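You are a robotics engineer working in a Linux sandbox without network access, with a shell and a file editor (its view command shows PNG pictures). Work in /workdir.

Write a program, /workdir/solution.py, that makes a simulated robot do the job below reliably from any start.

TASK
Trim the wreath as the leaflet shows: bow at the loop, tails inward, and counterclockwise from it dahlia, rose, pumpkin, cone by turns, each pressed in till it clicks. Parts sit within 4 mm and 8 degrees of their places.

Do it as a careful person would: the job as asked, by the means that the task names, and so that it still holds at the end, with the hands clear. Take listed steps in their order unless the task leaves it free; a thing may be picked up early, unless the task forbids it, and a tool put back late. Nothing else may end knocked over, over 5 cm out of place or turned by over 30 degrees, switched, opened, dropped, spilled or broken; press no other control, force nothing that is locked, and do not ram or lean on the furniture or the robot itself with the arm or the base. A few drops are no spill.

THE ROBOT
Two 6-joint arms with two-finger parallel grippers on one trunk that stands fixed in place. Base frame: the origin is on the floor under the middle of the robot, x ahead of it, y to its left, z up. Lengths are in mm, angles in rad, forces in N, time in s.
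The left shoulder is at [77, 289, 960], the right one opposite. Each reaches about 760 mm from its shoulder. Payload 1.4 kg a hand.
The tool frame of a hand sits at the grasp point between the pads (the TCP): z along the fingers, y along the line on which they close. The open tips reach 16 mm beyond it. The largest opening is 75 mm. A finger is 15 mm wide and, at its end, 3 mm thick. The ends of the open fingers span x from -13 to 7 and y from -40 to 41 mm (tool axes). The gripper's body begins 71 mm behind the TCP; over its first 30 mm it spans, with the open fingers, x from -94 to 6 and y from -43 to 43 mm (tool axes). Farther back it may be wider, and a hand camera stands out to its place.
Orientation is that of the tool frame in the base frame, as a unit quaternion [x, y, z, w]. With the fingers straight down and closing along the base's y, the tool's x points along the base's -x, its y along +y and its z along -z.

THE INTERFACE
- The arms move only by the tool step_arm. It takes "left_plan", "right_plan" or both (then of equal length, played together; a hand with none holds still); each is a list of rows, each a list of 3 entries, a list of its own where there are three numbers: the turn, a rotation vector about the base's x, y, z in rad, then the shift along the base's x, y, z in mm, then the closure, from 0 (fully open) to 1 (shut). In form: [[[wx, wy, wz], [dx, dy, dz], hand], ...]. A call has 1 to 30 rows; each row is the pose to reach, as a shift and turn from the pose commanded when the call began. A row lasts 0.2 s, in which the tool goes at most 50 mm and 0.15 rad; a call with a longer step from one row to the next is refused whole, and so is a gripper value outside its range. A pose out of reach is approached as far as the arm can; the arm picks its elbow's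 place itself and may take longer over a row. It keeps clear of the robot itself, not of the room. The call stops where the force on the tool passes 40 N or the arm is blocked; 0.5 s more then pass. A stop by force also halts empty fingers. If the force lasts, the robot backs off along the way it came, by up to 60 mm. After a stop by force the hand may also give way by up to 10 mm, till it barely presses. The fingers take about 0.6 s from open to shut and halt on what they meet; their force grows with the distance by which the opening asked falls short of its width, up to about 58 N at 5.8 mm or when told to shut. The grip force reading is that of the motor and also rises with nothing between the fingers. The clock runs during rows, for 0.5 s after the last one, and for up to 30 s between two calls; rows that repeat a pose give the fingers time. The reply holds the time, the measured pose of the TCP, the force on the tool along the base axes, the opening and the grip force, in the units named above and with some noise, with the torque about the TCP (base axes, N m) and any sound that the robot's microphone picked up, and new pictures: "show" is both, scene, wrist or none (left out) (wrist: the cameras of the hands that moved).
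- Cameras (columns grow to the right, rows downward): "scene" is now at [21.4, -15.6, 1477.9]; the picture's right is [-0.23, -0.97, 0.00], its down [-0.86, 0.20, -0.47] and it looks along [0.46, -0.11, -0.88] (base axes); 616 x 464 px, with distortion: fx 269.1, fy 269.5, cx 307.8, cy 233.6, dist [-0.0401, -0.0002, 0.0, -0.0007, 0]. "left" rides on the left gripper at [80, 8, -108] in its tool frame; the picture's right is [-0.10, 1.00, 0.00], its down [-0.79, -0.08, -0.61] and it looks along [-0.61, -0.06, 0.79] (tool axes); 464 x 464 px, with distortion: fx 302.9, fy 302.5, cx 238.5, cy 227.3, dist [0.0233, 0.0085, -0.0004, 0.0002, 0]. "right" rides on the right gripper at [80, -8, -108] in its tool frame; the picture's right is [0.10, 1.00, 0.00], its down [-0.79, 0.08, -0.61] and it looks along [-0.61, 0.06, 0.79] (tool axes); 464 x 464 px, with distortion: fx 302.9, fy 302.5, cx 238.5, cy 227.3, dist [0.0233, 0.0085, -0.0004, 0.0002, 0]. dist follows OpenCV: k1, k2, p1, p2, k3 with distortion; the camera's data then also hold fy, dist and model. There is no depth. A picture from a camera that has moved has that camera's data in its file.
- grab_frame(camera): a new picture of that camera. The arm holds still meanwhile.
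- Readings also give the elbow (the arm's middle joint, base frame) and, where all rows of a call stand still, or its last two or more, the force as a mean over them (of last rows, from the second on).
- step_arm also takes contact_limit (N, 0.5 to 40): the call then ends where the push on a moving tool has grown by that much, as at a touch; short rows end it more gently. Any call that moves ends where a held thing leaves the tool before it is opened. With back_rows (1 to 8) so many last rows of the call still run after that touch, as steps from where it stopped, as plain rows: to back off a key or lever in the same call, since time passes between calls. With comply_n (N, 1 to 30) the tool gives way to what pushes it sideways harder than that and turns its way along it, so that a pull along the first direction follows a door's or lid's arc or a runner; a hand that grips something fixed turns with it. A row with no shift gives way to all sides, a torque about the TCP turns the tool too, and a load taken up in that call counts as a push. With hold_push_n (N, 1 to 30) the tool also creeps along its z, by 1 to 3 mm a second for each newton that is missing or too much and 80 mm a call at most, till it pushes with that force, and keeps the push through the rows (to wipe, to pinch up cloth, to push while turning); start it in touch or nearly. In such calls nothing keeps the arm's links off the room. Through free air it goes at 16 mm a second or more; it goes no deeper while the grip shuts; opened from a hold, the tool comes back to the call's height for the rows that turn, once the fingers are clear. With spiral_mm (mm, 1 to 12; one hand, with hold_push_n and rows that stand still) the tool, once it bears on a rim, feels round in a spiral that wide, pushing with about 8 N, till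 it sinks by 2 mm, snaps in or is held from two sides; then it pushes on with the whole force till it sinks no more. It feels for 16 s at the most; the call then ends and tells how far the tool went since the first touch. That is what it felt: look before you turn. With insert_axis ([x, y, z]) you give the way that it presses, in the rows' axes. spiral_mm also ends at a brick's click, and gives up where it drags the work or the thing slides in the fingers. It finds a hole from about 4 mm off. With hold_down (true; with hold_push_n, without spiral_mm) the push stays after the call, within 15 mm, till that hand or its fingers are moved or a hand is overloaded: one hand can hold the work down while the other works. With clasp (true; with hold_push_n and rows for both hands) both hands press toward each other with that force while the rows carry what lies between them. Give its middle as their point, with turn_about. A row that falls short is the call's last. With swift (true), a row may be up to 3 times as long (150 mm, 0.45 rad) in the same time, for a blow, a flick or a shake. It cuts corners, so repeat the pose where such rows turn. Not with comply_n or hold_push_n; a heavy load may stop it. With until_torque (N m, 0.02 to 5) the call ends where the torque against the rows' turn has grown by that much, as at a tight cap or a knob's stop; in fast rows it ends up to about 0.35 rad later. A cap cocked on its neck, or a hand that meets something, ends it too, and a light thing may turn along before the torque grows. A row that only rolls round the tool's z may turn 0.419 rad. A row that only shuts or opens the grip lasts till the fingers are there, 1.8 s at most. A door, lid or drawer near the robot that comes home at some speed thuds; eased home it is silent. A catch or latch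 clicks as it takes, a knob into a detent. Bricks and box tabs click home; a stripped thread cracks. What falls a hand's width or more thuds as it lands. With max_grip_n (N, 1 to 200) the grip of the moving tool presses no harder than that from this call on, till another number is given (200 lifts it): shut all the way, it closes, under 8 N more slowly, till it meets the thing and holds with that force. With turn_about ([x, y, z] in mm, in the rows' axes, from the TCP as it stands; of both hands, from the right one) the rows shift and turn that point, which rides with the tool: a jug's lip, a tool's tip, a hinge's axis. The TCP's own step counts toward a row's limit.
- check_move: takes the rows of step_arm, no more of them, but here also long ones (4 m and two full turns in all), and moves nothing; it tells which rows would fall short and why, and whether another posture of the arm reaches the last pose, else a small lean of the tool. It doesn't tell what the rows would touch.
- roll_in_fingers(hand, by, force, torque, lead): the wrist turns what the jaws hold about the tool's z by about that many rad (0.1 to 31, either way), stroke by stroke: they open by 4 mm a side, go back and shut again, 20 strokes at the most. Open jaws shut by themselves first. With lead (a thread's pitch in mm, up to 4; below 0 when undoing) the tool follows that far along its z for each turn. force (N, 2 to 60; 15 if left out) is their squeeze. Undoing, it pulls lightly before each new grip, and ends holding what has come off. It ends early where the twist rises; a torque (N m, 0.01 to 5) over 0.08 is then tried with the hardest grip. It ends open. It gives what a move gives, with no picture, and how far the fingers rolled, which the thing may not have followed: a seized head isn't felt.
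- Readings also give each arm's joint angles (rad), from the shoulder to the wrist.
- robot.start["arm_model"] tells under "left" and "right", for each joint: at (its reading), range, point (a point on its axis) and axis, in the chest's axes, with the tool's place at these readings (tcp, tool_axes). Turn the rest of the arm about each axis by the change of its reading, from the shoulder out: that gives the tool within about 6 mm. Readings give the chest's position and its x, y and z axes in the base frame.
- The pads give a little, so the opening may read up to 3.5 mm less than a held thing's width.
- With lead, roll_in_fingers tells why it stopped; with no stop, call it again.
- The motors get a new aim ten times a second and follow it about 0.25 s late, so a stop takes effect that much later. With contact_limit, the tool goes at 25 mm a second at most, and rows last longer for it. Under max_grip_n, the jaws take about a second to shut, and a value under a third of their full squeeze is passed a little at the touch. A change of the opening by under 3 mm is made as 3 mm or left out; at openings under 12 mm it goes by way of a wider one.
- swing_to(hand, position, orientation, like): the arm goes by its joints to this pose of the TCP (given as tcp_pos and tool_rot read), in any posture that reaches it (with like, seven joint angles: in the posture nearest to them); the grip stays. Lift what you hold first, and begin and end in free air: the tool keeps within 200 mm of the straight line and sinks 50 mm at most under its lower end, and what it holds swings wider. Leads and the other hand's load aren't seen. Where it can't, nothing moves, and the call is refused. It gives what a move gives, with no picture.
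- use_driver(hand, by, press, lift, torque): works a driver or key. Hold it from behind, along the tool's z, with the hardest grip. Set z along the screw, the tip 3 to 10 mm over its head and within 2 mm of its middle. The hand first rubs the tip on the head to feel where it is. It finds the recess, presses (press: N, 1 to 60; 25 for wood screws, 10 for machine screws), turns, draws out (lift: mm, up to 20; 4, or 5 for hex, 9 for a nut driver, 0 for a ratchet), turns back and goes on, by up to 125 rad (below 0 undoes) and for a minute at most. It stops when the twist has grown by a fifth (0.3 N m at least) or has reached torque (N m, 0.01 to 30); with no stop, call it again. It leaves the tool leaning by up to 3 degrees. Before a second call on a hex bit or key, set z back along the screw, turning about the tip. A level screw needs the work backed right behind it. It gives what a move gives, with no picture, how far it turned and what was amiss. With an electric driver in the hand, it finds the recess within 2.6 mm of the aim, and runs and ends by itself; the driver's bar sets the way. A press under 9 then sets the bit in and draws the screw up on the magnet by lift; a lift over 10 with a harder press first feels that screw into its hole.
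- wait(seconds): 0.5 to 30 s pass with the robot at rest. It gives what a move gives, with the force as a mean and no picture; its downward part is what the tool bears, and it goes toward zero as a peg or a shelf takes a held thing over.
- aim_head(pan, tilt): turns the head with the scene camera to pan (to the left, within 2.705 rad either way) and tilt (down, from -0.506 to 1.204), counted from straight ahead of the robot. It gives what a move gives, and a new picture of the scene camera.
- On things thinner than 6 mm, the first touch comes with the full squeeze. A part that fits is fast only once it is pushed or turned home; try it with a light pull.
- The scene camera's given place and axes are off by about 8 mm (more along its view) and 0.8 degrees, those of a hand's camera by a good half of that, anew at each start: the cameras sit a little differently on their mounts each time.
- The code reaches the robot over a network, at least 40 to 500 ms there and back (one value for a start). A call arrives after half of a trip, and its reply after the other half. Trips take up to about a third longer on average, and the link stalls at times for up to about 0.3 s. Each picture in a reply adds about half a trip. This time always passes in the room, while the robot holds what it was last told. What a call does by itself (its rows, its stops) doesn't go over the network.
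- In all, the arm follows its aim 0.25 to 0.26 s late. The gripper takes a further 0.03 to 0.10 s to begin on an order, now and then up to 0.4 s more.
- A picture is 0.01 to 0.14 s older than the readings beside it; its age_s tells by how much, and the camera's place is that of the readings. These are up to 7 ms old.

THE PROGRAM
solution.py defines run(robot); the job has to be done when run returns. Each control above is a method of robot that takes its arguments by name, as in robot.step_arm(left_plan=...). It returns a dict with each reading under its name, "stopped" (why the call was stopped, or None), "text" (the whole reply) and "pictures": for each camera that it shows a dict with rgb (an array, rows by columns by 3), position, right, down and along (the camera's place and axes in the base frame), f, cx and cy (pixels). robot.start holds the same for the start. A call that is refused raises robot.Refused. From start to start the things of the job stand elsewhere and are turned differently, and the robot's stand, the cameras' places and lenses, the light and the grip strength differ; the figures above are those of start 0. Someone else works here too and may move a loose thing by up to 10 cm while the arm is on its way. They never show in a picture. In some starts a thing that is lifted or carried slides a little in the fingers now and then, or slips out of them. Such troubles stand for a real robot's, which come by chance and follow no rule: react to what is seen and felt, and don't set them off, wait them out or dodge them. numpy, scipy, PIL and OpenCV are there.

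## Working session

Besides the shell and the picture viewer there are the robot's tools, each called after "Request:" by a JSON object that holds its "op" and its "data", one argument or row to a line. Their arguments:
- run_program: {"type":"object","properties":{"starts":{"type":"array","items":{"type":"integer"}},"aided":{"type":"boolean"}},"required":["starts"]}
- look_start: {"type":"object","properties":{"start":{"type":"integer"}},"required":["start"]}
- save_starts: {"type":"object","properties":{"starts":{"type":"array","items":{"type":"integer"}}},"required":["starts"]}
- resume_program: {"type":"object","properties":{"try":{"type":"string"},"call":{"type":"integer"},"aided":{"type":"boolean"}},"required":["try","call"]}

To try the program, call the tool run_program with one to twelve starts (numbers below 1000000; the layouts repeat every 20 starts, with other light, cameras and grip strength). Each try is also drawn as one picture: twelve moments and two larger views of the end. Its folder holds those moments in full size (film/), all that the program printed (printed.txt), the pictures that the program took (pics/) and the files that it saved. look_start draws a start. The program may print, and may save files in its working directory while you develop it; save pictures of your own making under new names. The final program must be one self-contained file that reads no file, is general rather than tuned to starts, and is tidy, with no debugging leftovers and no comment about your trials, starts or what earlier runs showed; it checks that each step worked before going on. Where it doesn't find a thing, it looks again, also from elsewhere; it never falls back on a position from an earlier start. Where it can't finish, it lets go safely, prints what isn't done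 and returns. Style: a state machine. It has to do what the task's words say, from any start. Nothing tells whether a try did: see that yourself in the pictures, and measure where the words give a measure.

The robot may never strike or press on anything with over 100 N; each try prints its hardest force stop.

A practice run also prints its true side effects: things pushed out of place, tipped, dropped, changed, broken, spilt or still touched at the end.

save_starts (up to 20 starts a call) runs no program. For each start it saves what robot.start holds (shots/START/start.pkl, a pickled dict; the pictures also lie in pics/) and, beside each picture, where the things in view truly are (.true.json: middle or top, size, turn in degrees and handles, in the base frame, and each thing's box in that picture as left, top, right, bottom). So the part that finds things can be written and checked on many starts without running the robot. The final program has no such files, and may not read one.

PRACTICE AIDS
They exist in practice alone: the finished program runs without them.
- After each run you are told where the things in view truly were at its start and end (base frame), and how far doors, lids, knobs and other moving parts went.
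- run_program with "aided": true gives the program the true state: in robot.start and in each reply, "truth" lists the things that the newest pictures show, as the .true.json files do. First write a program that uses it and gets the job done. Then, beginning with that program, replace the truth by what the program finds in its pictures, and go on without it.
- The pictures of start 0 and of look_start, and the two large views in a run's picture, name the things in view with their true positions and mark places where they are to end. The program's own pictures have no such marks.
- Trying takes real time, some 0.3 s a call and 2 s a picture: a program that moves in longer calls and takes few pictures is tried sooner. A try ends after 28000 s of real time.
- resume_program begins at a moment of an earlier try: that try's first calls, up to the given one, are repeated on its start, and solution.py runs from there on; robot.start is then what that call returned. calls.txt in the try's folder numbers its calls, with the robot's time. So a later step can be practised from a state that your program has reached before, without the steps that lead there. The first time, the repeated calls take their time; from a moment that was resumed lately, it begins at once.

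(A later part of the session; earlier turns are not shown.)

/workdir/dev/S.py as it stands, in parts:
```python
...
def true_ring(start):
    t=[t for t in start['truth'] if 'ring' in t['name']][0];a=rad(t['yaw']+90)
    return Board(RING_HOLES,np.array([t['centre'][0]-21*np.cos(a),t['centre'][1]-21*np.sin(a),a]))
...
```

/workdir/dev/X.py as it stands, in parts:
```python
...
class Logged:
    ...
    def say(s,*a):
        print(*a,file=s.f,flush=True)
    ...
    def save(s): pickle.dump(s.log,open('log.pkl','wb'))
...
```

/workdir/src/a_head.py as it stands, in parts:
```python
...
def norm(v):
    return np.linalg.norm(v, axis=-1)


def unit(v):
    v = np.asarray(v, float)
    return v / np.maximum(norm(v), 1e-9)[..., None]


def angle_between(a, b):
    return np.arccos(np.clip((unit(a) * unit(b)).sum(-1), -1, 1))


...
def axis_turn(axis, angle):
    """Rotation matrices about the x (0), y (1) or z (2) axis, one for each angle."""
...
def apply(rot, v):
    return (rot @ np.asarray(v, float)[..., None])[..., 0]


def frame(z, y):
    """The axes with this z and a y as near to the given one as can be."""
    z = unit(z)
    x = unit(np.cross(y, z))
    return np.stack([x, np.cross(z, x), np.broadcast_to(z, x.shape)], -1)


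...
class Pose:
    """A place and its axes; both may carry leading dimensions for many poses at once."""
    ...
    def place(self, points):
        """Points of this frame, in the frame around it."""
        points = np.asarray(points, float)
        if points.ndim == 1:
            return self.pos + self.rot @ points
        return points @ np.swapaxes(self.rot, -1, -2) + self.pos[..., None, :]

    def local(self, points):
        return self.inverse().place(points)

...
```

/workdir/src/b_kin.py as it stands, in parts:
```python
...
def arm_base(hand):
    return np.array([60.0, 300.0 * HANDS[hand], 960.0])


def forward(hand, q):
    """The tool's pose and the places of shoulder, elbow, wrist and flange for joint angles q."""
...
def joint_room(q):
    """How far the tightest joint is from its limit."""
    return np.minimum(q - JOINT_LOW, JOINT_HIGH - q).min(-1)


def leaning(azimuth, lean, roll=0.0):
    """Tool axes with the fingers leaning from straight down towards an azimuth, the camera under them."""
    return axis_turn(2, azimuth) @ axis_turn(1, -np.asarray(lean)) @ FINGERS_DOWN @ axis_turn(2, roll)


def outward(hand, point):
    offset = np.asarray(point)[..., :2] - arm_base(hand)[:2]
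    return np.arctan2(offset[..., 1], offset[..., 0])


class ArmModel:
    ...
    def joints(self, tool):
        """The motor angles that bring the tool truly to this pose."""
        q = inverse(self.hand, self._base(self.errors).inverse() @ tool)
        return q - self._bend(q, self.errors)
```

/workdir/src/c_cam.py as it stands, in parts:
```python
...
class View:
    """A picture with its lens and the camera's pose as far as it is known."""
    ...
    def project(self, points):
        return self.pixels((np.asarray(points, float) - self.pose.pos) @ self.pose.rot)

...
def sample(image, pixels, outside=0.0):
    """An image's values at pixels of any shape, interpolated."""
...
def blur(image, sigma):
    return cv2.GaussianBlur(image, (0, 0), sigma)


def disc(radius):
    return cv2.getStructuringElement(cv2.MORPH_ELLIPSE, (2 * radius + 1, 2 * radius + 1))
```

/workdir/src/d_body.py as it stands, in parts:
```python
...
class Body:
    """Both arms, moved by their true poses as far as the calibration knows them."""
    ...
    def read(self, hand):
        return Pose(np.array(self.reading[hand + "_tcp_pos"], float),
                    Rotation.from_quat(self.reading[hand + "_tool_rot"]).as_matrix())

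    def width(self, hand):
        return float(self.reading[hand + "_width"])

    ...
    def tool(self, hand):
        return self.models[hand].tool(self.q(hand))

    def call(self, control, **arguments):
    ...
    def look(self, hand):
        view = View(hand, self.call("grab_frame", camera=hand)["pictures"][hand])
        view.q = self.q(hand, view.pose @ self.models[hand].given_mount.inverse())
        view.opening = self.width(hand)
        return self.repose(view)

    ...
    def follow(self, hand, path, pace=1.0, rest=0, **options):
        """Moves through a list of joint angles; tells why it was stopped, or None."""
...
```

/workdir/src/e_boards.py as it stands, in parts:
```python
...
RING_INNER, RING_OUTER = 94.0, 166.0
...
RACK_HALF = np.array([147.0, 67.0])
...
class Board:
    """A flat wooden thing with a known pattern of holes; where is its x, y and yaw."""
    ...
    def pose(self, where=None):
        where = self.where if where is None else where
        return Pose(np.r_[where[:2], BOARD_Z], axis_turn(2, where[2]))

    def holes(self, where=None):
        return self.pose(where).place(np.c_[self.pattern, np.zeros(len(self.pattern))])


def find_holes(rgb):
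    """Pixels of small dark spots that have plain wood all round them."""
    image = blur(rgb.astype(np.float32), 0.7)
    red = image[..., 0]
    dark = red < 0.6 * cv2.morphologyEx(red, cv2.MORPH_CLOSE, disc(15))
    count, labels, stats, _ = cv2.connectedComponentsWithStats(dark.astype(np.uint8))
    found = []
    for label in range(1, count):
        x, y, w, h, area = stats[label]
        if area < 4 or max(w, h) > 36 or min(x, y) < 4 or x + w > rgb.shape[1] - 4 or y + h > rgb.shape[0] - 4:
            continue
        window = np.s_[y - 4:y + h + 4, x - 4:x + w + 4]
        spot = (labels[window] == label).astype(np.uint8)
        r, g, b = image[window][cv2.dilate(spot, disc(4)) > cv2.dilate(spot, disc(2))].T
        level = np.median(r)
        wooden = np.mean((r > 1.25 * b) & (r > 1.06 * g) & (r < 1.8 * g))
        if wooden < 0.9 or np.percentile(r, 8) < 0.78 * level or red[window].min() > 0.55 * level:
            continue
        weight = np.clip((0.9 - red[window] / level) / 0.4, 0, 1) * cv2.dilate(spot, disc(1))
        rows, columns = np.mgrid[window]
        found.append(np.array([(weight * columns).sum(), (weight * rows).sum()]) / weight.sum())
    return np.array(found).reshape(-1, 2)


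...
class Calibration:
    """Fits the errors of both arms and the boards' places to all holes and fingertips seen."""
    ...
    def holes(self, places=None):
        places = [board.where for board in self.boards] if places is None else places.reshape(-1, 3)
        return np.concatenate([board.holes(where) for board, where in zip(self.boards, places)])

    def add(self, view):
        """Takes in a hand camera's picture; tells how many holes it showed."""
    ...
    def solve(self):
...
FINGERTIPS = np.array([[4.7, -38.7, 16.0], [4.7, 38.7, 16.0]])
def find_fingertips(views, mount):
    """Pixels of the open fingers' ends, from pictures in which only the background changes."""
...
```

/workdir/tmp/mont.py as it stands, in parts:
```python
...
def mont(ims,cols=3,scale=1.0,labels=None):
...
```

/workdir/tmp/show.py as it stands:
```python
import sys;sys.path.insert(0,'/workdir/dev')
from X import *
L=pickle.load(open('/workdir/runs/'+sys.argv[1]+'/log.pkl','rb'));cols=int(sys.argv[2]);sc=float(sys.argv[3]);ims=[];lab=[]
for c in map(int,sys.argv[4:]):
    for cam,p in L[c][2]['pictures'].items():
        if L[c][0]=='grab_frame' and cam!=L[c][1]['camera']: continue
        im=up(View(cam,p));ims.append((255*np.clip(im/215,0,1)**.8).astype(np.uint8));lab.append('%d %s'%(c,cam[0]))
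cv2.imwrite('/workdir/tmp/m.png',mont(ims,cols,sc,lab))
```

```bash
cd /workdir && cat > src/f_room.py <<'EOF'
# ---------------------------------------------------------------- the table, from the head's picture

CELL = 2.0
GRID_X, GRID_Y = np.arange(120.0, 1000.0, CELL), np.arange(-760.0, 760.0, CELL)
GRID = np.stack(np.meshgrid(GRID_X, GRID_Y, indexing="ij"), -1)
BLOCK_HALF = np.array([28.0, 28.0, 13.0])
LEAFLET_WIDTH, LEAFLET_RISE = 420.0, np.array([108.0, 0.0, 265.0])


def lift(xy, z):
    xy = np.asarray(xy, float)
    return np.concatenate([xy, np.full(xy.shape[:-1] + (1,), z)], -1)


def from_above(view, image, z):
    return sample(image, view.project(lift(GRID, z)))


def at_grid(plan, xy):
    return sample(plan, (xy[..., ::-1] - [GRID_Y[0], GRID_X[0]]) / CELL)


def peak(plan):
    index = np.unravel_index(plan.argmax(), plan.shape)
    return GRID[index], plan[index]


def box_distance(local, half):
    beyond = np.abs(local) - half
    return norm(np.maximum(beyond, 0)) + np.minimum(beyond.max(-1), 0)


def in_plan(where, xy):
    """Points of the table's plane in the axes of a thing at (x, y, yaw)."""
    return (xy - where[:2]) @ axis_turn(2, where[2])[:2, :2]


def stencil_fit(plan, outline, size):
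    """For every cell, how well a shape there is filled and has an empty border."""
    steps = np.arange(-size, size + 1, CELL)
    distance = outline(np.stack(np.meshgrid(steps, steps, indexing="ij"), -1))
    body, border = distance < -3, (distance > 5) & (distance < 17)
    return cv2.filter2D(plan.astype(np.float32), -1, body / body.sum() - border / border.sum(),
                        borderType=cv2.BORDER_CONSTANT)


def ring_distance(xy):
    return np.abs(norm(xy) - (RING_INNER + RING_OUTER) / 2) - (RING_OUTER - RING_INNER) / 2


def fit_dots(dots, pattern, centre, yaws):
    """The place near a centre at which a pattern of holes covers most dark dots."""
    shifts = centre + np.array(list(itertools.product(np.arange(-12.0, 12.1, 1.5), repeat=2)))
    turned = pattern @ np.swapaxes(axis_turn(2, yaws)[:, :2, :2], 1, 2)
    scores = at_grid(dots, shifts[:, None, None] + turned).mean(-1)
    shift, yaw = np.unravel_index(scores.argmax(), scores.shape)
    return Board(pattern, np.r_[shifts[shift], yaws[yaw]])


def find_leaflet(view, ring):
    """The middle of the leaflet's foot and its yaw, from the four edges of the slanted sheet."""
    light = np.log(blur(view.rgb.astype(np.float32).mean(2), 0.7) + 5)
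    along, across = np.linspace(0.03, 0.97, 16)[:, None], np.array([0.0, LEAFLET_WIDTH, 0.0])
    edges = [((along - 0.5) * across, -unit(LEAFLET_RISE)), ((along - 0.5) * across + LEAFLET_RISE, unit(LEAFLET_RISE)),
             (along * LEAFLET_RISE + across / 2, unit(across)), (along * LEAFLET_RISE - across / 2, -unit(across))]
    feet = ring.where[:2] + np.array(list(itertools.product(np.arange(170.0, 380, 5), np.arange(-220.0, 220, 5))))
    best = (-np.inf, None)
    for yaw in rad(np.arange(-14.0, 14.1, 2)):
        sheets = Pose(lift(feet, TABLE_Z), axis_turn(2, yaw))
        steps = [sample(light, view.project(sheets.place(points - 5 * out)))
                 - sample(light, view.project(sheets.place(points + 5 * out))) for points, out in edges]
        scores = np.clip(np.concatenate(steps, 1), -0.2, 0.2).mean(1)
        if scores.max() > best[0]:
            best = (scores.max(), np.r_[feet[scores.argmax()], yaw])
    return best[1]


def strongest_step(profile, places, allowed):
    change = np.convolve(profile, np.r_[np.ones(6), -np.ones(6)], "same")
    return places[np.where(allowed, change, -np.inf).argmax()]


@dataclass
class Room:
    """The fixed things; block and leaflet are (x, y, yaw), wall is a y and front an x."""
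    ring: Board
    racks: list
    block: np.ndarray
    leaflet: np.ndarray
    wall: float
    front: float

    @property
    def left(self):
        """How far to the left the job's things may lie."""
        return max([rack.where[1] for rack in self.racks] + [self.ring.where[1] + 260]) + 215


def find_room(view):
    """Finds the ring, the racks and the table's bounds; None if no ring is in the picture."""
    top = from_above(view, view.rgb, BOARD_Z).astype(np.float32) + 1
    middle = (np.abs(GRID[..., 0] - 560) < 240) & (np.abs(GRID[..., 1]) < 400)
    plain = top.max(2) < 1.3 * top.min(2)
    top /= np.median(top[middle & plain], 0) if (middle & plain).any() else top.mean()
    red, green, blue = np.moveaxis(top, 2, 0)
    centre, fit = peak(stencil_fit(blue < 0.8 * np.maximum(red, green), ring_distance, 186))
    if fit < 0.6:
        return None
    dots = np.clip(1 - red / cv2.morphologyEx(red, cv2.MORPH_CLOSE, disc(4)), 0, 0.5)
    wood = (blue < 0.75 * red) & (green > 0.66 * red) & (green < 0.92 * red) & (red > 0.55)
    dots = blur(dots * (blur(wood.astype(np.float32), 2.0) > 0.45), 0.8)
    ring = fit_dots(dots, RING_HOLES, centre, rad(np.arange(-180.0, 180)))
    wood &= norm(GRID - ring.where[:2]) > RING_OUTER + 8
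    racks = []
    for side in HANDS.values():
        fits = stencil_fit(wood, lambda xy: box_distance(xy, RACK_HALF), 166)
        centre, fit = peak(fits * (np.abs(side * (GRID[..., 1] - ring.where[1]) - 300) < 140))
        if fit > 0.45:
            racks.append(fit_dots(dots, RACK_HOLES, centre, rad(np.arange(-8.0, 8.1))))
            wood &= box_distance(in_plan(racks[-1].where, GRID), RACK_HALF) > 14
    right = min([rack.where[1] - RACK_HALF[1] for rack in racks] + [ring.where[1] - RING_OUTER])
    beside = np.abs(GRID_X - ring.where[0] - 100) < 220
    wall = strongest_step(np.median(np.log(red / blue)[beside], 0), GRID_Y, np.abs(GRID_Y - right + 190) < 110)
    before = np.abs(GRID_Y - ring.where[1]) < 330
    front = strongest_step(np.median(np.log(green)[:, before], 1), GRID_X,
                           (GRID_X > GRID_X[8]) & (GRID_X < ring.where[0] - RING_OUTER - 5))
    wood &= (GRID[..., 0] > front + 15) & (GRID[..., 1] > wall) & (GRID[..., 1] < right)
    block, _ = peak(stencil_fit(wood, lambda xy: box_distance(xy, BLOCK_HALF[:2]), 46))
    return Room(ring, racks, np.r_[block, 0.0], find_leaflet(view, ring), wall, front)
EOF
cat > tmp/c4.py <<'EOF'
import sys;sys.path.insert(0,'dev')
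from X import *
ims=[]
def draw(v,room):
    im=v.rgb[...,::-1].copy();im=cv2.resize(im,None,fx=1.6,fy=1.6,interpolation=cv2.INTER_CUBIC)
    def line(P,c=(0,255,0)): cv2.polylines(im,[np.int32((v.project(P)+.5)*1.6*8-4)],False,c,1,cv2.LINE_AA,3)
    for b in [room.ring]+room.racks:
        for i,u in enumerate(v.project(b.holes())): cv2.circle(im,np.int32((u+.5)*1.6),4,(0,0,255) if i==0 else (255,0,0),1)
    P=Pose(lift(room.leaflet[:2],740),axis_turn(2,room.leaflet[2]));a=np.array([0,210,0]);line(P.place([a,-a,-a+LEAFLET_RISE,a+LEAFLET_RISE,a]))
    line([[900,room.wall,750],[room.front,room.wall,750],[room.front,room.left,750],[900,room.left,750]])
    line(lift(room.block[:2]+np.array([[1,1],[1,-1],[-1,-1],[-1,1],[1,1]])*28,760))
    return im[100:560,150:850]
V=[]
for s in (0,1,7,19):
    L=pickle.load(open(f'runs/004_start{s}/log.pkl','rb'));V.append((s,View('scene',L[3][2]['pictures']['scene']),L[0][2]['truth']))
import json
for s in range(20):
    st=pickle.load(open(f'shots/{s}/start.pkl','rb'));d=json.load(open(f'shots/{s}/pics/000_scene.true.json'));V.append((s,View('scene',st['pictures']['scene']),d if isinstance(d,list) else d['things']))
for s,v,T in V:
    t=time.time();room=find_room(v)
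    if room is None: print(s,None);continue
    tr=true_ring({'truth':T});e=room.ring.where-tr.where
    print(s,e[:2],np.degrees((e[2]+np.pi)%(2*np.pi)-np.pi).round(1),[r.where*[1,1,57.3] for r in room.racks],room.block[:2],room.leaflet*[1,1,57.3],room.wall,room.front,round(time.time()-t,1))
    ims.append(draw(v,room))
cv2.imwrite('tmp/m.png',mont(ims[:4],2))
EOF
python3 tmp/c4.py
```

```text
0 [-5.  8.] 0.0 [array([390.5, 197.5,   1. ]), array([ 391.5, -339. ,    1. ])] [ 434. -470.] [690. -47.   4.] -554.0 190.0 2.2
1 [ 3.   -3.87] 0.0 [array([449. , 291.5,   0. ]), array([ 449. , -258.5,    0. ])] [ 488. -392.] [735.   66.5  -6. ] -484.0 244.0 1.5
7 [ 4.  -7.5] 0.0 [array([500.5, 337.5,   0. ]), array([ 502., -215.,    0.])] [ 540. -350.] [786.  132.5   6. ] -446.0 292.0 1.7
19 [ 7.01 -9.77] 0.0 [array([454.5, 339. ,  -1. ]), array([ 452.5, -218.5,    0. ])] [ 498. -356.] [764.   26.5   4. ] -452.0 246.0 2.0
0 [-5.  8.] 1.0 [array([330., 190.,  -8.]), array([ 391.5, -339. ,    1. ])] [ 436. -468.] [680. -42.   2.] -554.0 190.0 1.8
1 [ 3.   -3.87] 0.0 [array([421.5, 291. ,   0. ]), array([ 369.5, -258.5,    0. ])] [ 488. -392.] [735.   66.5  -6. ] -484.0 244.0 1.7
2 [-14.12  -7.7 ] 0.0 [array([382. , 286.5,   0. ]), array([ 380.5, -262.5,    0. ])] [ 420. -398.] [685.  -34.5  14. ] -488.0 176.0 1.8
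3 [5.5 6. ] 0.0 [array([400., 302.,   0.]), array([ 400., -250.,    0.])] [ 436. -382.] [760.5  26.   12. ] -476.0 190.0 2.1
4 [  9.8  -11.08] 1.0 [array([452.5, 236.5,   0. ])] [ 468. -284.] [766. -10.   4.] -324.0 248.0 2.5
5 [ -7. -12.] 0.0 [array([436., 280.,   0.]), array([ 413., -282.,    1.])] [ 482. -400.] [778. -27.  10.] -498.0 234.0 1.8
6 [-8.   2.5] 0.0 [array([307.5, 248.5,  -2. ]), array([ 360., -286.,   -1.])] [ 420. -432.] [689.  -37.5  -6. ] -526.0 178.0 1.7
7 [ 4. -7.] 0.0 [array([500.5, 337.5,   0. ])] [ 434. -250.] [786. 133.   6.] -280.0 292.0 1.6
8 [-6.03  5.6 ] -1.0 [array([441.5, 197.5,   0. ]), array([ 440. , -343.5,    0. ])] [ 476. -470.] [776.  -26.5  10. ] -560.0 240.0 1.5
9 [11.49  2.77] -1.0 [array([509. , 250.5,   0. ]), array([ 462.5, -296. ,    8. ])] [ 540. -454.] [ 778.5 -106.5    0. ] -530.0 192.0 1.9
10 [ 1.49 16.73] 1.0 [array([495.5, 265. ,   1. ]), array([ 497.5, -307. ,    8. ])] [ 542. -426.] [ 846.5 -111.   -14. ] -492.0 290.0 1.6
11 [-15.   9.] 1.0 [array([379. , 349.5,   1. ]), array([ 385., -190.,    1.])] [ 436. -320.] [680. 119. -10.] -414.0 180.0 1.6
12 [5.5  5.87] -1.0 [array([394.5, 338. ,  -8. ]), array([ 374., -210.,    0.])] [ 482. -416.] [790.5 110.5  -2. ] -420.0 196.0 1.7
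13 [ 5.5 -2. ] 0.0 [array([499., 247.,   0.])] [ 506. -274.] [820.5  -7.  -14. ] -306.0 292.0 1.7
14 [ 5.5  13.87] 1.0 [array([398.5, 362.5,   1. ]), array([ 402.5, -194.5,    1. ])] [ 442. -328.] [713.5 173.5   0. ] -378.0 194.0 1.7
15 [-9.53 -4.1 ] 0.0 [array([331., 270.,  -4.]), array([ 436. , -256.5,    0. ])] [ 476. -378.] [774.5 -62.    6. ] -482.0 234.0 3.0
16 [12.47 -1.6 ] 1.0 [array([505.5, 345. ,   0. ]), array([ 512. , -203.5,   -3. ])] [ 552. -340.] [713.5 200.5   0. ] -366.0 298.0 1.9
17 [10.45  6.04] 0.0 [array([406., 299.,   0.]), array([ 406.5, -250. ,    0. ])] [ 594. -342.] [743.5 -12.5   4. ] -474.0 200.0 1.5
18 [8.97 6.6 ] 0.0 [array([458., 352.,   0.]), array([ 370.5, -195. ,   -1. ])] [ 484. -326.] [794.   72.5  -2. ] -418.0 194.0 1.5
19 [ 6.51 -9.27] -1.0 [array([454., 339.,  -1.])] [ 330. -238.] [763.5  27.    4. ] -272.0 246.0 1.4
```

View /workdir/tmp/m.png

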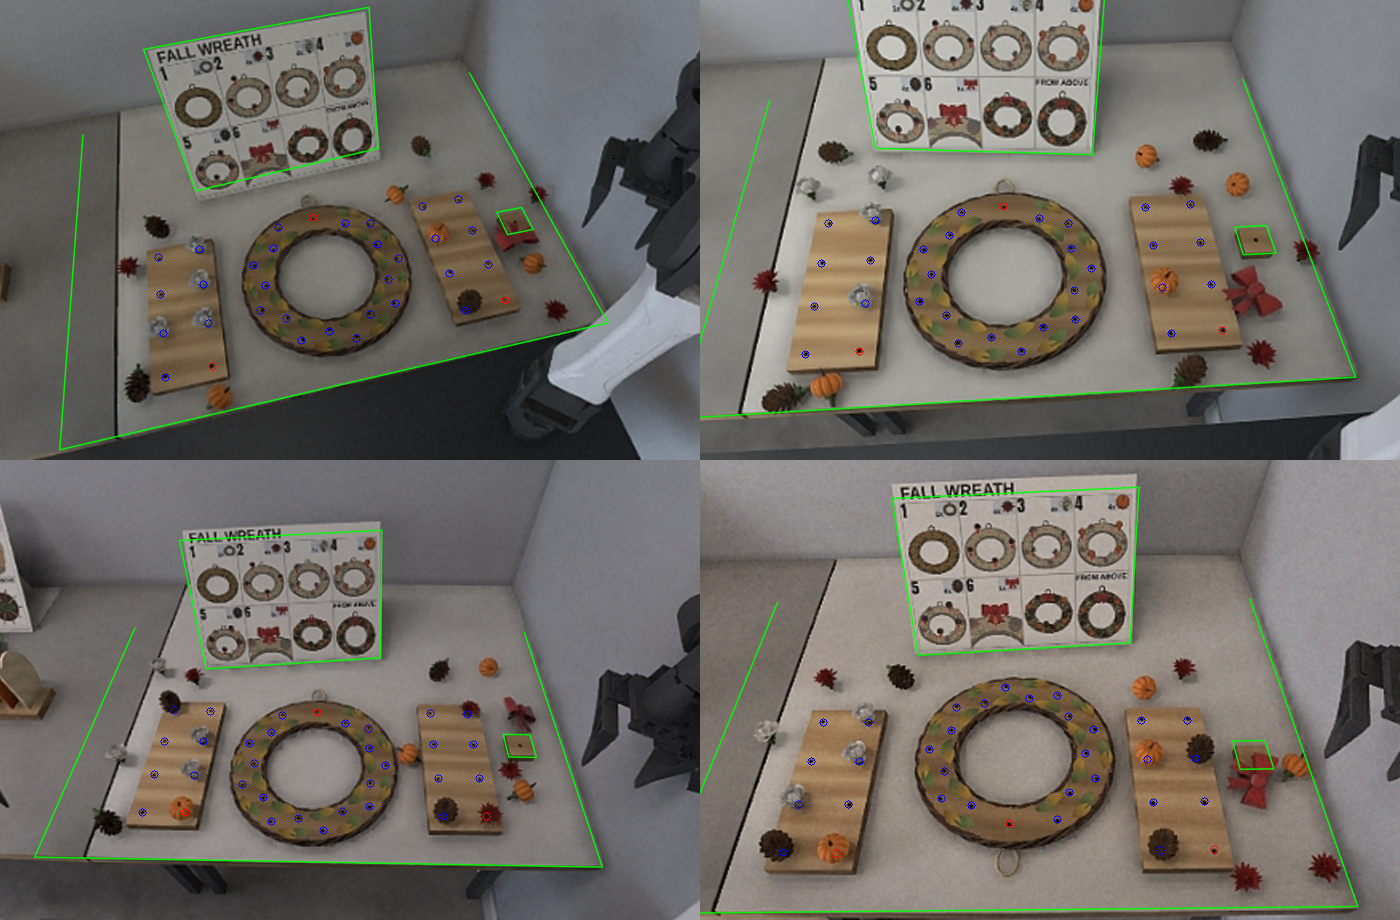

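```bash
cd /workdir && cat > tmp/c5.py <<'EOF'
import sys;sys.path.insert(0,'dev')
from X import *
import X,S
ims=[]
for s in (0,1,7,19):
    L=pickle.load(open(f'runs/004_start{s}/log.pkl','rb'));v=View('scene',L[3][2]['pictures']['scene'])
    room=find_room(v);y0=room.racks[1].where[1]
    top=from_above(v,v.rgb,740).astype(float);b=np.abs(GRID_X-room.ring.where[0]-100)<220
    ys=np.arange(-200,-300,-6)
    print(s,ys);print(np.interp(ys+y0,GRID_Y,np.median(top[b].mean(2),0)).round());print((100*np.interp(ys+y0,GRID_Y,np.median(np.log(top[b][...,0]/top[b][...,2]),0))).round())
    for x in (120,135,150,165,180):
        S.LEAFLET_RISE=np.array([x,0,265.]);print(x,S.find_leaflet(v,room.ring)*[1,1,57.3],end=' ')
    print()
    S.LEAFLET_RISE=np.array([150,0,265.]);w=S.find_leaflet(v,room.ring)
    im=v.rgb[...,::-1].copy();P=Pose(lift(w[:2],740),axis_turn(2,w[2]));a=np.array([0,210,0]);cv2.polylines(im,[np.int32(v.project(P.place([a,-a,-a+S.LEAFLET_RISE,a+S.LEAFLET_RISE,a]))*8)],False,(0,255,0),1,cv2.LINE_AA,3);ims.append(im[30:300,130:560])
cv2.imwrite('tmp/m.png',mont(ims,2,1.6))
EOF
python3 tmp/c5.py
```

```text
0 [-200 -206 -212 -218 -224 -230 -236 -242 -248 -254 -260 -266 -272 -278 -284 -290 -296]
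[100.  98.  94.  89.  85.  82.  84.  91. 101. 108. 112. 116. 118. 120. 120. 120. 121.]
[  5.   6.   5.   5.   4.  -0.  -5.  -6.  -7.  -8.  -9.  -9. -10. -10. -11. -11. -11.]
120 [675. -47.   4.] 135 [660. -47.   4.] 150 [660. -47.   4.] 165 [660. -47.   4.] 180 [660. -47.   4.] 
1 [-200 -206 -212 -218 -224 -230 -236 -242 -248 -254 -260 -266 -272 -278 -284 -290 -296]
[129. 126. 121. 116. 110. 103.  97.  90. 101. 114. 124. 129. 132. 133. 133. 132. 132.]
[ 5.  5.  5.  5.  5.  5.  3. -3. -4. -5. -5. -6. -7. -6. -6. -7. -7.]
120 [755.   71.5  -6. ] 135 [740.   71.5  -6. ] 150 [735.   66.5  -4. ] 165 [735.   66.5  -4. ] 180 [695.   71.5  -6. ] 
7 [-200 -206 -212 -218 -224 -230 -236 -242 -248 -254 -260 -266 -272 -278 -284 -290 -296]
[124. 123. 120. 116. 111. 106. 100.  90.  88.  96. 105. 111. 114. 116. 118. 118. 118.]
[ 6.  6.  6.  6.  6.  6.  6.  3. -1. -2. -3. -3. -3. -4. -4. -4. -4.]
120 [786.  132.5   6. ] 135 [791.  137.5   4. ] 150 [786.  132.5   6. ] 165 [776.  132.5   6. ] 180 [751.  132.5   4. ] 
19 [-200 -206 -212 -218 -224 -230 -236 -242 -248 -254 -260 -266 -272 -278 -284 -290 -296]
[137. 136. 132. 126. 120. 117. 110. 102.  97. 109. 127. 137. 141. 144. 148. 148. 150.]
[13. 13. 13. 13. 13. 13. 13. 11.  6.  3.  2.  2.  1.  1.  1.  1.  1.]
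120 [764.   31.5   2. ] 135 [764.   31.5   2. ] 150 [764.   31.5   2. ] 165 [759.   26.5   4. ] 180 [734.   31.5   2. ] /workdir/tmp/c5.py:10: RuntimeWarning: divide by zero encountered in divide
  print(s,ys);print(np.interp(ys+y0,GRID_Y,np.median(top[b].mean(2),0)).round());print((100*np.interp(ys+y0,GRID_Y,np.median(np.log(top[b][...,0]/top[b][...,2]),0))).round())
/workdir/tmp/c5.py:10: RuntimeWarning: invalid value encountered in divide
  print(s,ys);print(np.interp(ys+y0,GRID_Y,np.median(top[b].mean(2),0)).round());print((100*np.interp(ys+y0,GRID_Y,np.median(np.log(top[b][...,0]/top[b][...,2]),0))).round())
```

View /workdir/tmp/m.png

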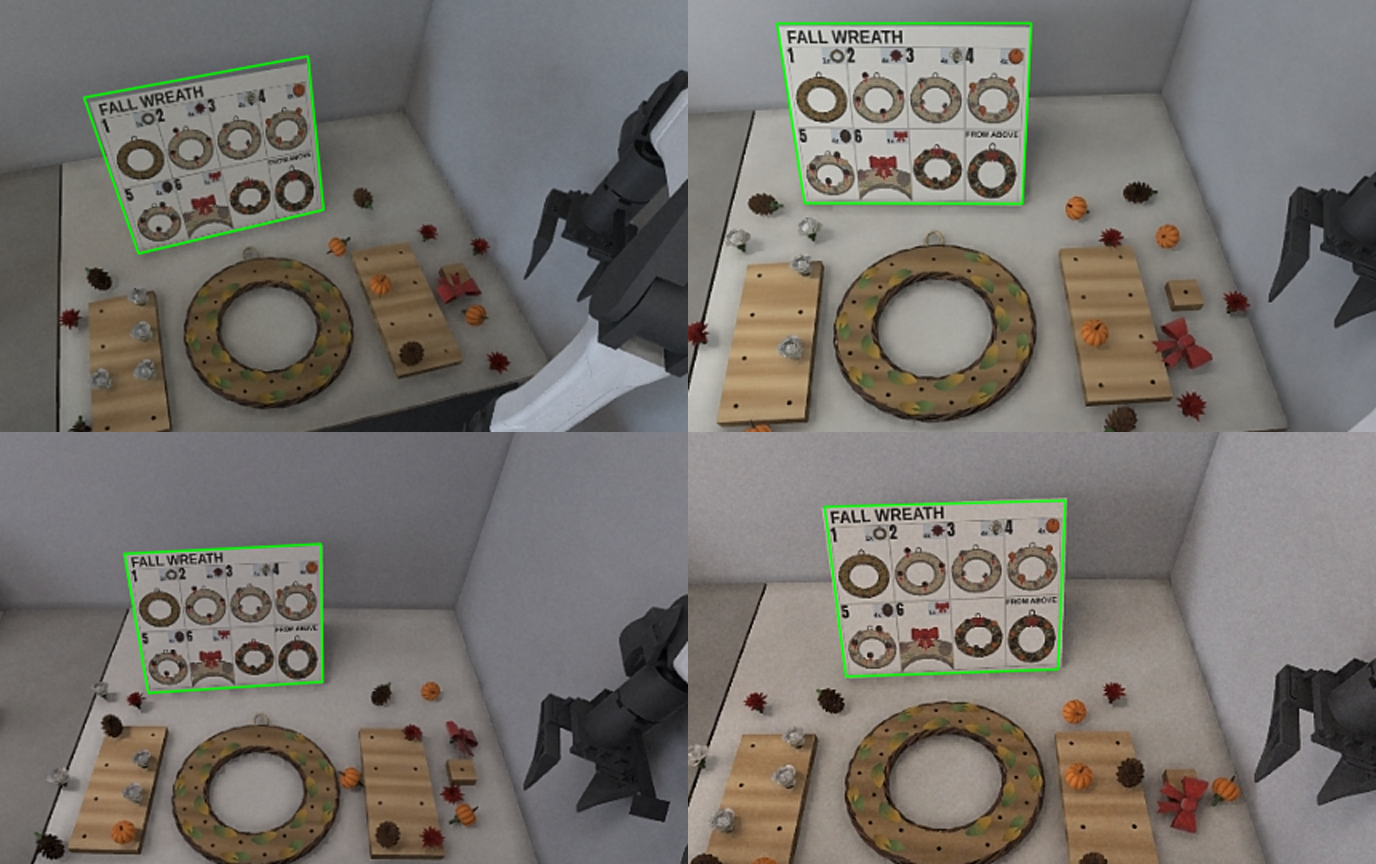

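```bash
cd /workdir && python3 - <<'EOF'
s=open('src/f_room.py').read()
s=s.replace("np.array([108.0, 0.0, 265.0])","np.array([148.0, 0.0, 265.0])")
s=s.replace("""    beside = np.abs(GRID_X - ring.where[0] - 100) < 220
    wall = strongest_step(np.median(np.log(red / blue)[beside], 0), GRID_Y, np.abs(GRID_Y - right + 190) < 110)
    before = np.abs(GRID_Y - ring.where[1]) < 330
    front = strongest_step(np.median(np.log(green)[:, before], 1), GRID_X,
                           (GRID_X > GRID_X[8]) & (GRID_X < ring.where[0] - RING_OUTER - 5))
""","""    low = np.log(from_above(view, view.rgb, TABLE_Z).astype(np.float32) + 1)
    beside = low[np.abs(GRID_X - ring.where[0] - 100) < 220]
    wall = strongest_step(np.median(beside[..., 0] - beside[..., 2], 0), GRID_Y, np.abs(GRID_Y - right + 190) < 110)
    before = low[:, np.abs(GRID_Y - ring.where[1]) < 330]
    front = strongest_step(np.median(before[..., 2], 1), GRID_X,
                           (GRID_X > GRID_X[8]) & (GRID_X < ring.where[0] - RING_OUTER - 5))
""")
open('src/f_room.py','w').write(s)
s=open('src/e_boards.py').read()
s=s.replace("red[window].min() > 0.55 * level:","red[window][spot > 0].min() > 0.55 * level:")
open('src/e_boards.py','w').write(s)
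EOF
cat > src/g_parts.py <<'EOF'
# ---------------------------------------------------------------- the parts

PEG_RADIUS, PEG_LENGTH, COLLAR_RADIUS, STEM_LENGTH = 3.0, 14.0, 7.6, 21.0
STEM_OUTLINE = [(0.0, 2.2), (1.0, PEG_RADIUS), (PEG_LENGTH, PEG_RADIUS), (PEG_LENGTH, COLLAR_RADIUS),
                (STEM_LENGTH, COLLAR_RADIUS)]


class Kind:
    """A sort of part. Its outline lists heights above the peg's tip with the head's radius there."""

    def __init__(self, name, outline, waist, width):
        self.name = name
        self.outline = np.array(outline, float)
        self.waist = waist
        self.width = width
        self.height = self.outline[-1, 0]
        border = np.array([(0.0, 0.0)] + STEM_OUTLINE + outline + [(self.height, 0.0)])
        solid = np.zeros((480, 280), np.uint8)
        cv2.fillPoly(solid, [np.int32(2 * (border[:, ::-1] + [0.0, 90.0]))], 1)
        self.distances = (cv2.distanceTransform(1 - solid, cv2.DIST_L2, 5)
                          - cv2.distanceTransform(solid, cv2.DIST_L2, 5)) / 2

    def distance(self, local):
        return sample(self.distances, 2 * np.stack([norm(local[..., :2]), local[..., 2] + 90.0], -1), 90.0)

    def spheres(self):
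        heights = np.array([3.0, 10.0, 17.0, self.waist, self.height - 8])
        return np.outer(heights, UP), np.array([4.0, 4.0, 9.0, self.width / 2 + 2, 12.0])


DAHLIA = Kind("dahlia", [(21, 4), (25.5, 6), (26, 22), (33, 22), (38, 15), (42, 7)], 30.0, 45.5)
ROSE = Kind("rose", [(21, 4), (26, 6), (27, 11), (32, 17), (39, 20), (44, 15), (47, 8)], 37.0, 38.0)
PUMPKIN = Kind("pumpkin", [(21, 13), (24, 18), (29, 21), (35, 22), (41, 20.5), (46, 17), (49, 11), (49.5, 3), (60, 2)],
               35.0, 42.0)
CONE = Kind("cone", [(21, 13), (27, 18), (36, 20), (48, 19), (58, 15), (66, 10), (70, 3)], 42.0, 41.5)
BOW = Kind("bow", [(21, 44), (42, 44)], 30.0, 20.0)
KINDS = [DAHLIA, ROSE, PUMPKIN, CONE, BOW]


@dataclass(eq=False)
class Part:
    """Its pose has the origin at the peg's tip and z up the stem."""
    kind: Kind
    pose: Pose

    @property
    def middle(self):
        return self.pose.place(self.kind.waist * UP)

    def distance(self, points):
        return self.kind.distance((points - self.pose.pos) @ self.pose.rot)
EOF
cat > src/h_space.py <<'EOF'
# ---------------------------------------------------------------- free space

CLUTTER_Z = 822.0
PLATE_MIDDLE, PLATE_HALF = np.array([50.0, 0.0, 870.0]), np.array([114.0, 412.0, 24.0])
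FINGER_SECTIONS = np.array([[16, -6, 6, 2.5], [0, -20, 7, 6], [-20, -38, 8, 11], [-40, -57, 9, 20],
                            [-50, -88, 10, 24], [-66, -92, 11, 24]], float)


def finger_spheres():
    spheres = []
    for z in (14.5, 10.5, 6, 1, -5, -12, -20, -30, -42, -57):
        low, high, thick = (np.interp(-z, -FINGER_SECTIONS[:, 0], column) for column in FINGER_SECTIONS.T[1:])
        count = 2 + int((high - low - thick) / max(6.0, 1.1 * thick))
        spheres += [(x, thick / 2, z, thick / 2) for x in np.linspace(low + thick / 2, high - thick / 2, count)]
    return np.array(spheres)


FINGER = finger_spheres()
PALM = np.array([(x, y, -75, 16) for x in (-80, -56, -32, -8) for y in (-28, 0, 28)]
                + [(-44, 0, z, 33) for z in (-100, -125, -150)]
                + [(-85, 0, -97, 20), (88, 0, -118, 25), (55, 0, -117, 14), (30, 0, -117, 14), (5, 0, -117, 14)], float)


def hand_spheres(opening, load=None):
    """Centres and radii of spheres that fill a hand and what it holds, in the tool's frame."""
    finger = FINGER + [0.0, opening / 2, 0.0, 0.0]
    spheres = np.vstack([finger, finger * [1, -1, 1, 1], PALM])
    if load is not None:
        centres, radii = load.kind.spheres()
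        spheres = np.vstack([spheres, np.c_[load.pose.place(centres), radii]])
    return spheres[:, :3], spheres[:, 3]


def link_spheres(hand, q):
    """Centres and radii of spheres that fill the arm behind the hand."""
    shoulder, elbow, wrist, flange = np.moveaxis(forward(hand, q)[1], -2, 0)
    across = np.cross(UP, wrist - arm_base(hand))
    motor = flange + 62.0 * unit(np.cross(flange - wrist, across))
    centres = [flange, motor, wrist, elbow, (shoulder + elbow) / 2] + [wrist + s * (elbow - wrist) for s in (.25, .5, .75)]
    return np.stack(centres, -2), np.array([45.0, 42.0, 64.0, 66.0, 50.0, 52.0, 52.0, 52.0])


def arm_spheres(model, q, opening, load=None):
    centres, radii = hand_spheres(opening, load)
    links, link_radii = link_spheres(model.hand, q)
    return np.concatenate([model.tool(q).place(centres), links], -2), np.r_[radii, link_radii]


def sphere_gaps(centres, radii, others, other_radii):
    """The smallest gap between two sets of spheres."""
    square = ((centres ** 2).sum(-1)[..., :, None] + (others ** 2).sum(-1)[..., None, :]
              - 2 * centres @ np.swapaxes(others, -1, -2))
    return (np.sqrt(np.maximum(square, 0)) - radii[:, None] - other_radii).min((-1, -2))


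def room_distance(room, points):
    """To the wall, the leaflet, the robot's own plate and whatever stands on the next table."""
    x, y = np.moveaxis(in_plan(room.leaflet, points[..., :2]), -1, 0)
    rise, z = unit(LEAFLET_RISE), points[..., 2] - TABLE_Z
    leaflet = np.maximum.reduce([z * rise[0] - x * rise[2], np.abs(y) - LEAFLET_WIDTH / 2, z - LEAFLET_RISE[2]]) - 12
    neighbour = np.maximum(room.left - points[..., 1], z - 170)
    return np.minimum.reduce([points[..., 1] - room.wall, leaflet, neighbour,
                              box_distance(points - PLATE_MIDDLE, PLATE_HALF)])


def table_distance(room, parts, points):
    """To the table and the things on it."""
    xy, z = points[..., :2], points[..., 2]
    near = [np.maximum(z - TABLE_Z, room.front - 15 - xy[..., 0]),
            np.maximum(ring_distance(xy - room.ring.where[:2]), z - BOARD_Z),
            np.maximum(box_distance(in_plan(room.block, xy), BLOCK_HALF[:2]), z - TABLE_Z - 2 * BLOCK_HALF[2])]
    near += [np.maximum(box_distance(in_plan(rack.where, xy), RACK_HALF), z - BOARD_Z) for rack in room.racks]
    distance = np.minimum.reduce(near)
    low = np.flatnonzero(z.ravel() < CLUTTER_Z + 40)
    for part in parts:
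        close = low[np.abs(xy.reshape(-1, 2)[low] - part.middle[:2]).max(1) < 80]
        if len(close):
            distance.flat[close] = np.minimum(distance.flat[close], part.distance(points.reshape(-1, 3)[close]))
    return distance
EOF
cat > src/i_pilot.py <<'EOF'
# ---------------------------------------------------------------- finding ways and viewpoints

def grid_of(*axes):
    return [values.ravel() for values in np.meshgrid(*axes, indexing="ij")]


def in_open_view(local):
    """Whether points in a hand camera's axes fall into the picture and clear of the open hand."""
    x, y = np.moveaxis(local[..., :2] / np.maximum(local[..., 2:], 1e-3), -1, 0)
    return (np.abs(x) < 0.68) & (y > -0.68) & ((y < -0.16) | ((np.abs(x) < 0.18) & (y < 0.3)))


class Pilot:
    """Moves the arms through the free air above the things on the table."""

    def __init__(self, body):
        self.body = body
        self.room = None
        self.loads = dict.fromkeys(HANDS)

    def spheres(self, hand, q=None, opening=None):
        return arm_spheres(self.body.models[hand], self.body.q(hand) if q is None else q,
                           self.body.width(hand) if opening is None else opening, self.loads[hand])

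    def air(self, hand, q, opening=None, mind_other=True):
        """The room that an arm has at these joint angles."""
        centres, radii = self.spheres(hand, q, opening)
        distance = np.minimum(centres[..., 2] - CLUTTER_Z, room_distance(self.room, centres))
        room = (distance - radii).min(-1)
        if mind_other:
            room = np.minimum(room, sphere_gaps(centres, radii, *self.spheres(OTHER[hand])))
        return room

    def rest_joints(self, hand):
        return self.body.models[hand].joints(Pose(arm_base(hand) + [170.0, 0.0, 90.0], leaning(0.0, rad(20))))

    def _free(self, hand, start, goal, margin):
        """Whether the straight way in joint space keeps the margin, or at least what its ends have."""
        shares = np.linspace(0, 1, 3 + int(np.abs(goal - start).max() / 0.045))[:, None]
        room = self.air(hand, start + shares * (goal - start))
        along = np.abs(goal - start).max() * shares[:, 0]
        needed = np.minimum.reduce([room[0] - 2 + 40 * along, room[-1] - 2 + 40 * along[::-1], np.full(len(room), margin)])
        return (room >= needed).all()

    def way(self, hand, goal, margin=12.0):
        """Joint angles to pass on a free way to the goal, or None."""
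        start = self.body.q(hand)
        if self._free(hand, start, goal, margin):
            return [goal]
        random = np.random.default_rng(0)
        share = random.uniform(size=(500, 1))
        spread = random.uniform(0.1, 0.6, (500, 1)) * random.normal(size=(500, 6))
        stops = np.vstack([start + share * (goal - start) + spread, self.rest_joints(hand)])
        stops = stops[(joint_room(stops) > 0) & (self.air(hand, stops) > margin)]
        stops = stops[np.argsort(norm(stops - start) + norm(stops - goal))]
        stops = np.vstack([stops[:50], stops[50::8], self.rest_joints(hand)])
        near, far = [], []
        for stop in stops:
            reached, leads = self._free(hand, start, stop, margin), self._free(hand, stop, goal, margin)
            if reached and leads:
                return [stop, goal]
            near += [stop] * int(reached)
            far += [stop] * int(leads)
        for first, second in itertools.product(near[:8] + near[-2:], far[:8] + far[-2:]):
            if self._free(hand, first, second, margin):
                return [first, second, goal]
        return None

    def travel(self, hand, goal, pace=1.0):
        """Goes to these joint angles; tells whether it got there."""
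        way = self.way(hand, goal)
        return way is not None and not self.body.follow(hand, way, pace=pace, rest=1)

    def rest(self, hand):
        goal = self.rest_joints(hand)
        if np.abs(self.body.q(hand) - goal).max() < 0.05:
            return True
        return self.travel(hand, goal) if self.room else not self.body.follow(hand, [goal])

    def viewpoints(self, hand, target, distances, margin=12.0, mind_other=True):
        """Joint angles and camera poses from which the open hand's camera sees a point."""
        model = self.body.models[hand]
        swing, lean, roll, distance, drop = grid_of(rad(np.arange(-90, 91, 18)), rad(np.arange(-20, 81, 10)),
                                                    rad(np.arange(-90, 91, 30)), distances, [0.42, 0.2])
        rot = leaning(outward(hand, target) + swing, lean, roll)
        mount = model.mount()
        sight = unit(np.c_[0 * drop, -drop, 1 + 0 * drop]) * distance[:, None]
        tools = Pose(target - apply(rot, mount.place(sight)), rot)
        q = model.joints(tools)
        good = np.flatnonzero((joint_room(q) > 0.03) & (tools.pos[:, 2] > CLUTTER_Z))
        good = good[self.air(hand, q[good], mind_other=mind_other) > margin]
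        return q[good], tools[good] @ mount
EOF
cat > dev/exp1.py <<'EOF'
def spread_out(q, count, first):
    """Indices of joint sets that lie far apart."""
    weights = np.array([1.5, 1.5, 1.5, 1.0, 1.2, 0.6])
    chosen = [first]
    while len(chosen) < min(count, len(q)):
        chosen.append(norm((q[:, None] - q[chosen]) * weights).min(1).argmax())
    return chosen
def setup(R):
    b=Body(R);P=Pilot(b)
    P.rest('left');P.rest('right')
    scene=View('scene',b.call('aim_head',pan=0.,tilt=1.0)['pictures']['scene'])
    P.room=room=find_room(scene);R.say(room.ring.where,[r.where for r in room.racks],room.block,room.leaflet,room.wall,room.front)
    C=Calibration(b.models,[room.ring]+room.racks)
    for h in HANDS:
        c=room.ring.pose().pos;vs=[]
        q,cams=P.viewpoints(h,c,[230.,290.,350.],margin=35)
        seen=in_open_view(cams.local(room.ring.holes())).sum(1)
        steep=unit(cams.pos-c)[:,2]
        ok=(seen>=8)&(steep>.4);q=q[ok];order=spread_out(q,7,(seen+8*steep)[ok].argmax())
        R.say(h,len(q),'candidates')
        todo=[q[i] for i in order[1:]];path=[q[order[0]]]
        while todo: path.append(todo.pop(int(np.argmin([np.abs(t-path[-1]).max() for t in todo]))))
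        for rack in room.racks:
            if (rack.where[1]-room.ring.where[1])*HANDS[h]>0:
                for dx in (-90,90):
                    t=rack.pose().place([dx,0,0]);q,cams=P.viewpoints(h,t,[230.,290.],margin=25)
                    sc=in_open_view(cams.local(C.holes())).sum(1)*.3+in_open_view(cams.local(rack.holes())).sum(1)+8*unit(cams.pos-t)[:,2]
                    path.append(q[sc.argmax()])
        for g in path:
            if not P.travel(h,g): R.say('NO WAY');continue
            v=b.look(h);n=C.add(v);vs.append(v);R.say('holes',n,g)
        px=find_fingertips(vs,b.models[h].given_mount)
        if px is not None: C.fingertips[h]=(vs[0],FINGERTIPS,px);C.solve()
        P.rest(h)
    return b,P,C,scene
EOF
cat > solution.py <<'EOF'
import sys; sys.path.insert(0,'/workdir/dev')
from X import *
exec(open('/workdir/dev/exp1.py').read())
def run(robot):
    R=Logged(robot)
    try:
        b,P,C,scene=setup(R)
        R.say('CALIBRATED',len(R.log)-1)
        pickle.dump(({h:(b.models[h].errors,b.models[h].given_mount.pos,b.models[h].given_mount.rot) for h in HANDS},[x.where for x in C.boards],R.log[3][2]['truth']),open('cal.pkl','wb'))
        b.call('grab_frame',camera='scene')
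        T={}
        for n,k,r in R.log:
            for t in r.get('truth',[]):
                if 'pick' in t['name'] or 'bow' in t['name']: T[t['name'],tuple(np.round(np.array(t['centre'][:2])/15))]=t
        rng=np.random.default_rng(1)
        for h in HANDS:
            todo=[t for t in T.values() if (t['centre'][1]-P.room.ring.where[1])*HANDS[h]>0]
            for t in sorted(todo,key=lambda t:t['centre'][0]):
                c=np.array(t['centre']);q,cams=P.viewpoints(h,c,[190.,230.,280.],margin=10);d=unit(cams.pos-c);dist=norm(cams.pos-c)
                if not len(q): R.say('no view',t);continue
                i=(d[:,2]-dist/400-.08*norm(q-b.q(h))).argmax();last=[i]
                for k in range(5 if 'bow' in t['name'] else 2):
                    R.say('VIEW',t['name'],c,len(R.log)+1)
                    if P.travel(h,q[i]): b.look(h)
                    else: R.say('NO WAY')
                    i=(np.minimum(np.min([angle_between(d,d[j]) for j in last],0),.8)*2-dist/400-.08*norm(q-b.q(h))).argmax();last.append(i)
            P.rest(h)
    finally: R.save()
EOF
python3 tmp/c4.py | head -4; python3 - <<'EOF'
import sys;sys.path.insert(0,'/workdir/dev')
from X import *
exec(open('/workdir/dev/exp1.py').read())
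L=pickle.load(open('/workdir/runs/004_start7/log.pkl','rb'))
class F: start=L[0][2]
b=Body(F);P=Pilot(b);P.room=room=find_room(View('scene',L[3][2]['pictures']['scene']))
b.reading.update(L[2][2]);print(len(FINGER))
for h in HANDS:
    t=time.time();c=room.ring.pose().pos;q,cams=P.viewpoints(h,c,[230.,290.,350.],margin=35,mind_other=False);print(len(q),time.time()-t)
    seen=in_open_view(cams.local(room.ring.holes())).sum(1);steep=unit(cams.pos-c)[:,2];ok=(seen>=8)&(steep>.4);print(ok.sum(),P.air(h,P.rest_joints(h)))
    print(q[ok][spread_out(q[ok],7,0)])
    t=time.time();print(P.way(h,q[ok][0]),time.time()-t)
EOF
```

```text
0 [-5.  8.] 0.0 [array([390.5, 197.5,   1. ]), array([ 391.5, -339. ,    1. ])] [ 434. -470.] [655. -47.   4.] -568.0 194.0 2.3
1 [ 3.   -3.87] 0.0 [array([449. , 291.5,   0. ]), array([ 449. , -258.5,    0. ])] [ 488. -392.] [735.   66.5  -4. ] -496.0 250.0 1.7
7 [ 4.  -7.5] 0.0 [array([500.5, 337.5,   0. ]), array([ 502., -215.,    0.])] [ 540. -346.] [786.  137.5   4. ] -364.0 300.0 1.7
19 [ 7.01 -9.77] 0.0 [array([454.5, 339. ,  -1. ]), array([ 452.5, -218.5,    0. ])] [ 498. -356.] [764.   31.5   2. ] -464.0 252.0 1.8
41
630 0.15361237525939941
621 133.0338293406503
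[[ 0.52  0.96  0.83  1.35  1.39 -1.54]
 [ 0.32 -0.35  2.8  -0.16  1.43  1.46]
 [ 0.98  0.41  1.59  1.02  2.25  1.91]
 [ 0.09  0.06  2.09  0.59  0.99 -1.96]
 [ 1.03 -0.08  2.53  0.02  2.18 -0.94]
 [-0.17  0.71  1.4   1.08  0.7  -0.06]
 [ 0.77  0.98  0.67  1.47  2.09  1.  ]]
[array([ 0.52,  0.96,  0.83,  1.35,  1.39, -1.54])] 0.017234325408935547
349 0.09455513954162598
348 -2.0
[[ 0.86  1.03  0.63  1.31  1.87 -0.49]
 [ 0.8   0.14  2.2   0.1   1.63  1.65]
 [ 0.38  0.31  1.79  0.59  1.02 -1.87]
 [ 1.25  0.48  1.79  0.43  2.35 -0.58]
 [ 1.11  0.67  1.19  1.09  2.24  1.8 ]
 [ 0.38  0.62  1.21  0.99  1.15  0.68]
 [ 0.75  1.08  0.49  1.4   1.63  1.92]]
[array([ 0.86,  1.03,  0.63,  1.31,  1.87, -0.49])] 0.019526958465576172
```

```bash
cd /workdir && sed -i 's/wall = strongest_step(np.median(beside\[..., 0\] - beside\[..., 2\], 0), GRID_Y, np.abs(GRID_Y - right + 190) < 110)/warmth = np.percentile(beside[..., 0] - beside[..., 2], 20, 0)\n    wall = strongest_step(warmth, GRID_Y, np.abs(GRID_Y - right + 190) < 110)/' src/f_room.py && python3 tmp/c4.py | head -4
```

```text
0 [-5.  8.] 0.0 [array([390.5, 197.5,   1. ]), array([ 391.5, -339. ,    1. ])] [ 434. -470.] [655. -47.   4.] -564.0 194.0 2.6
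1 [ 3.   -3.87] 0.0 [array([449. , 291.5,   0. ]), array([ 449. , -258.5,    0. ])] [ 488. -392.] [735.   66.5  -4. ] -496.0 250.0 1.8
7 [ 4.  -7.5] 0.0 [array([500.5, 337.5,   0. ]), array([ 502., -215.,    0.])] [ 540. -350.] [786.  137.5   4. ] -456.0 300.0 2.1
19 [ 7.01 -9.77] 0.0 [array([454.5, 339. ,  -1. ]), array([ 452.5, -218.5,    0. ])] [ 498. -356.] [764.   31.5   2. ] -464.0 252.0 2.2
```

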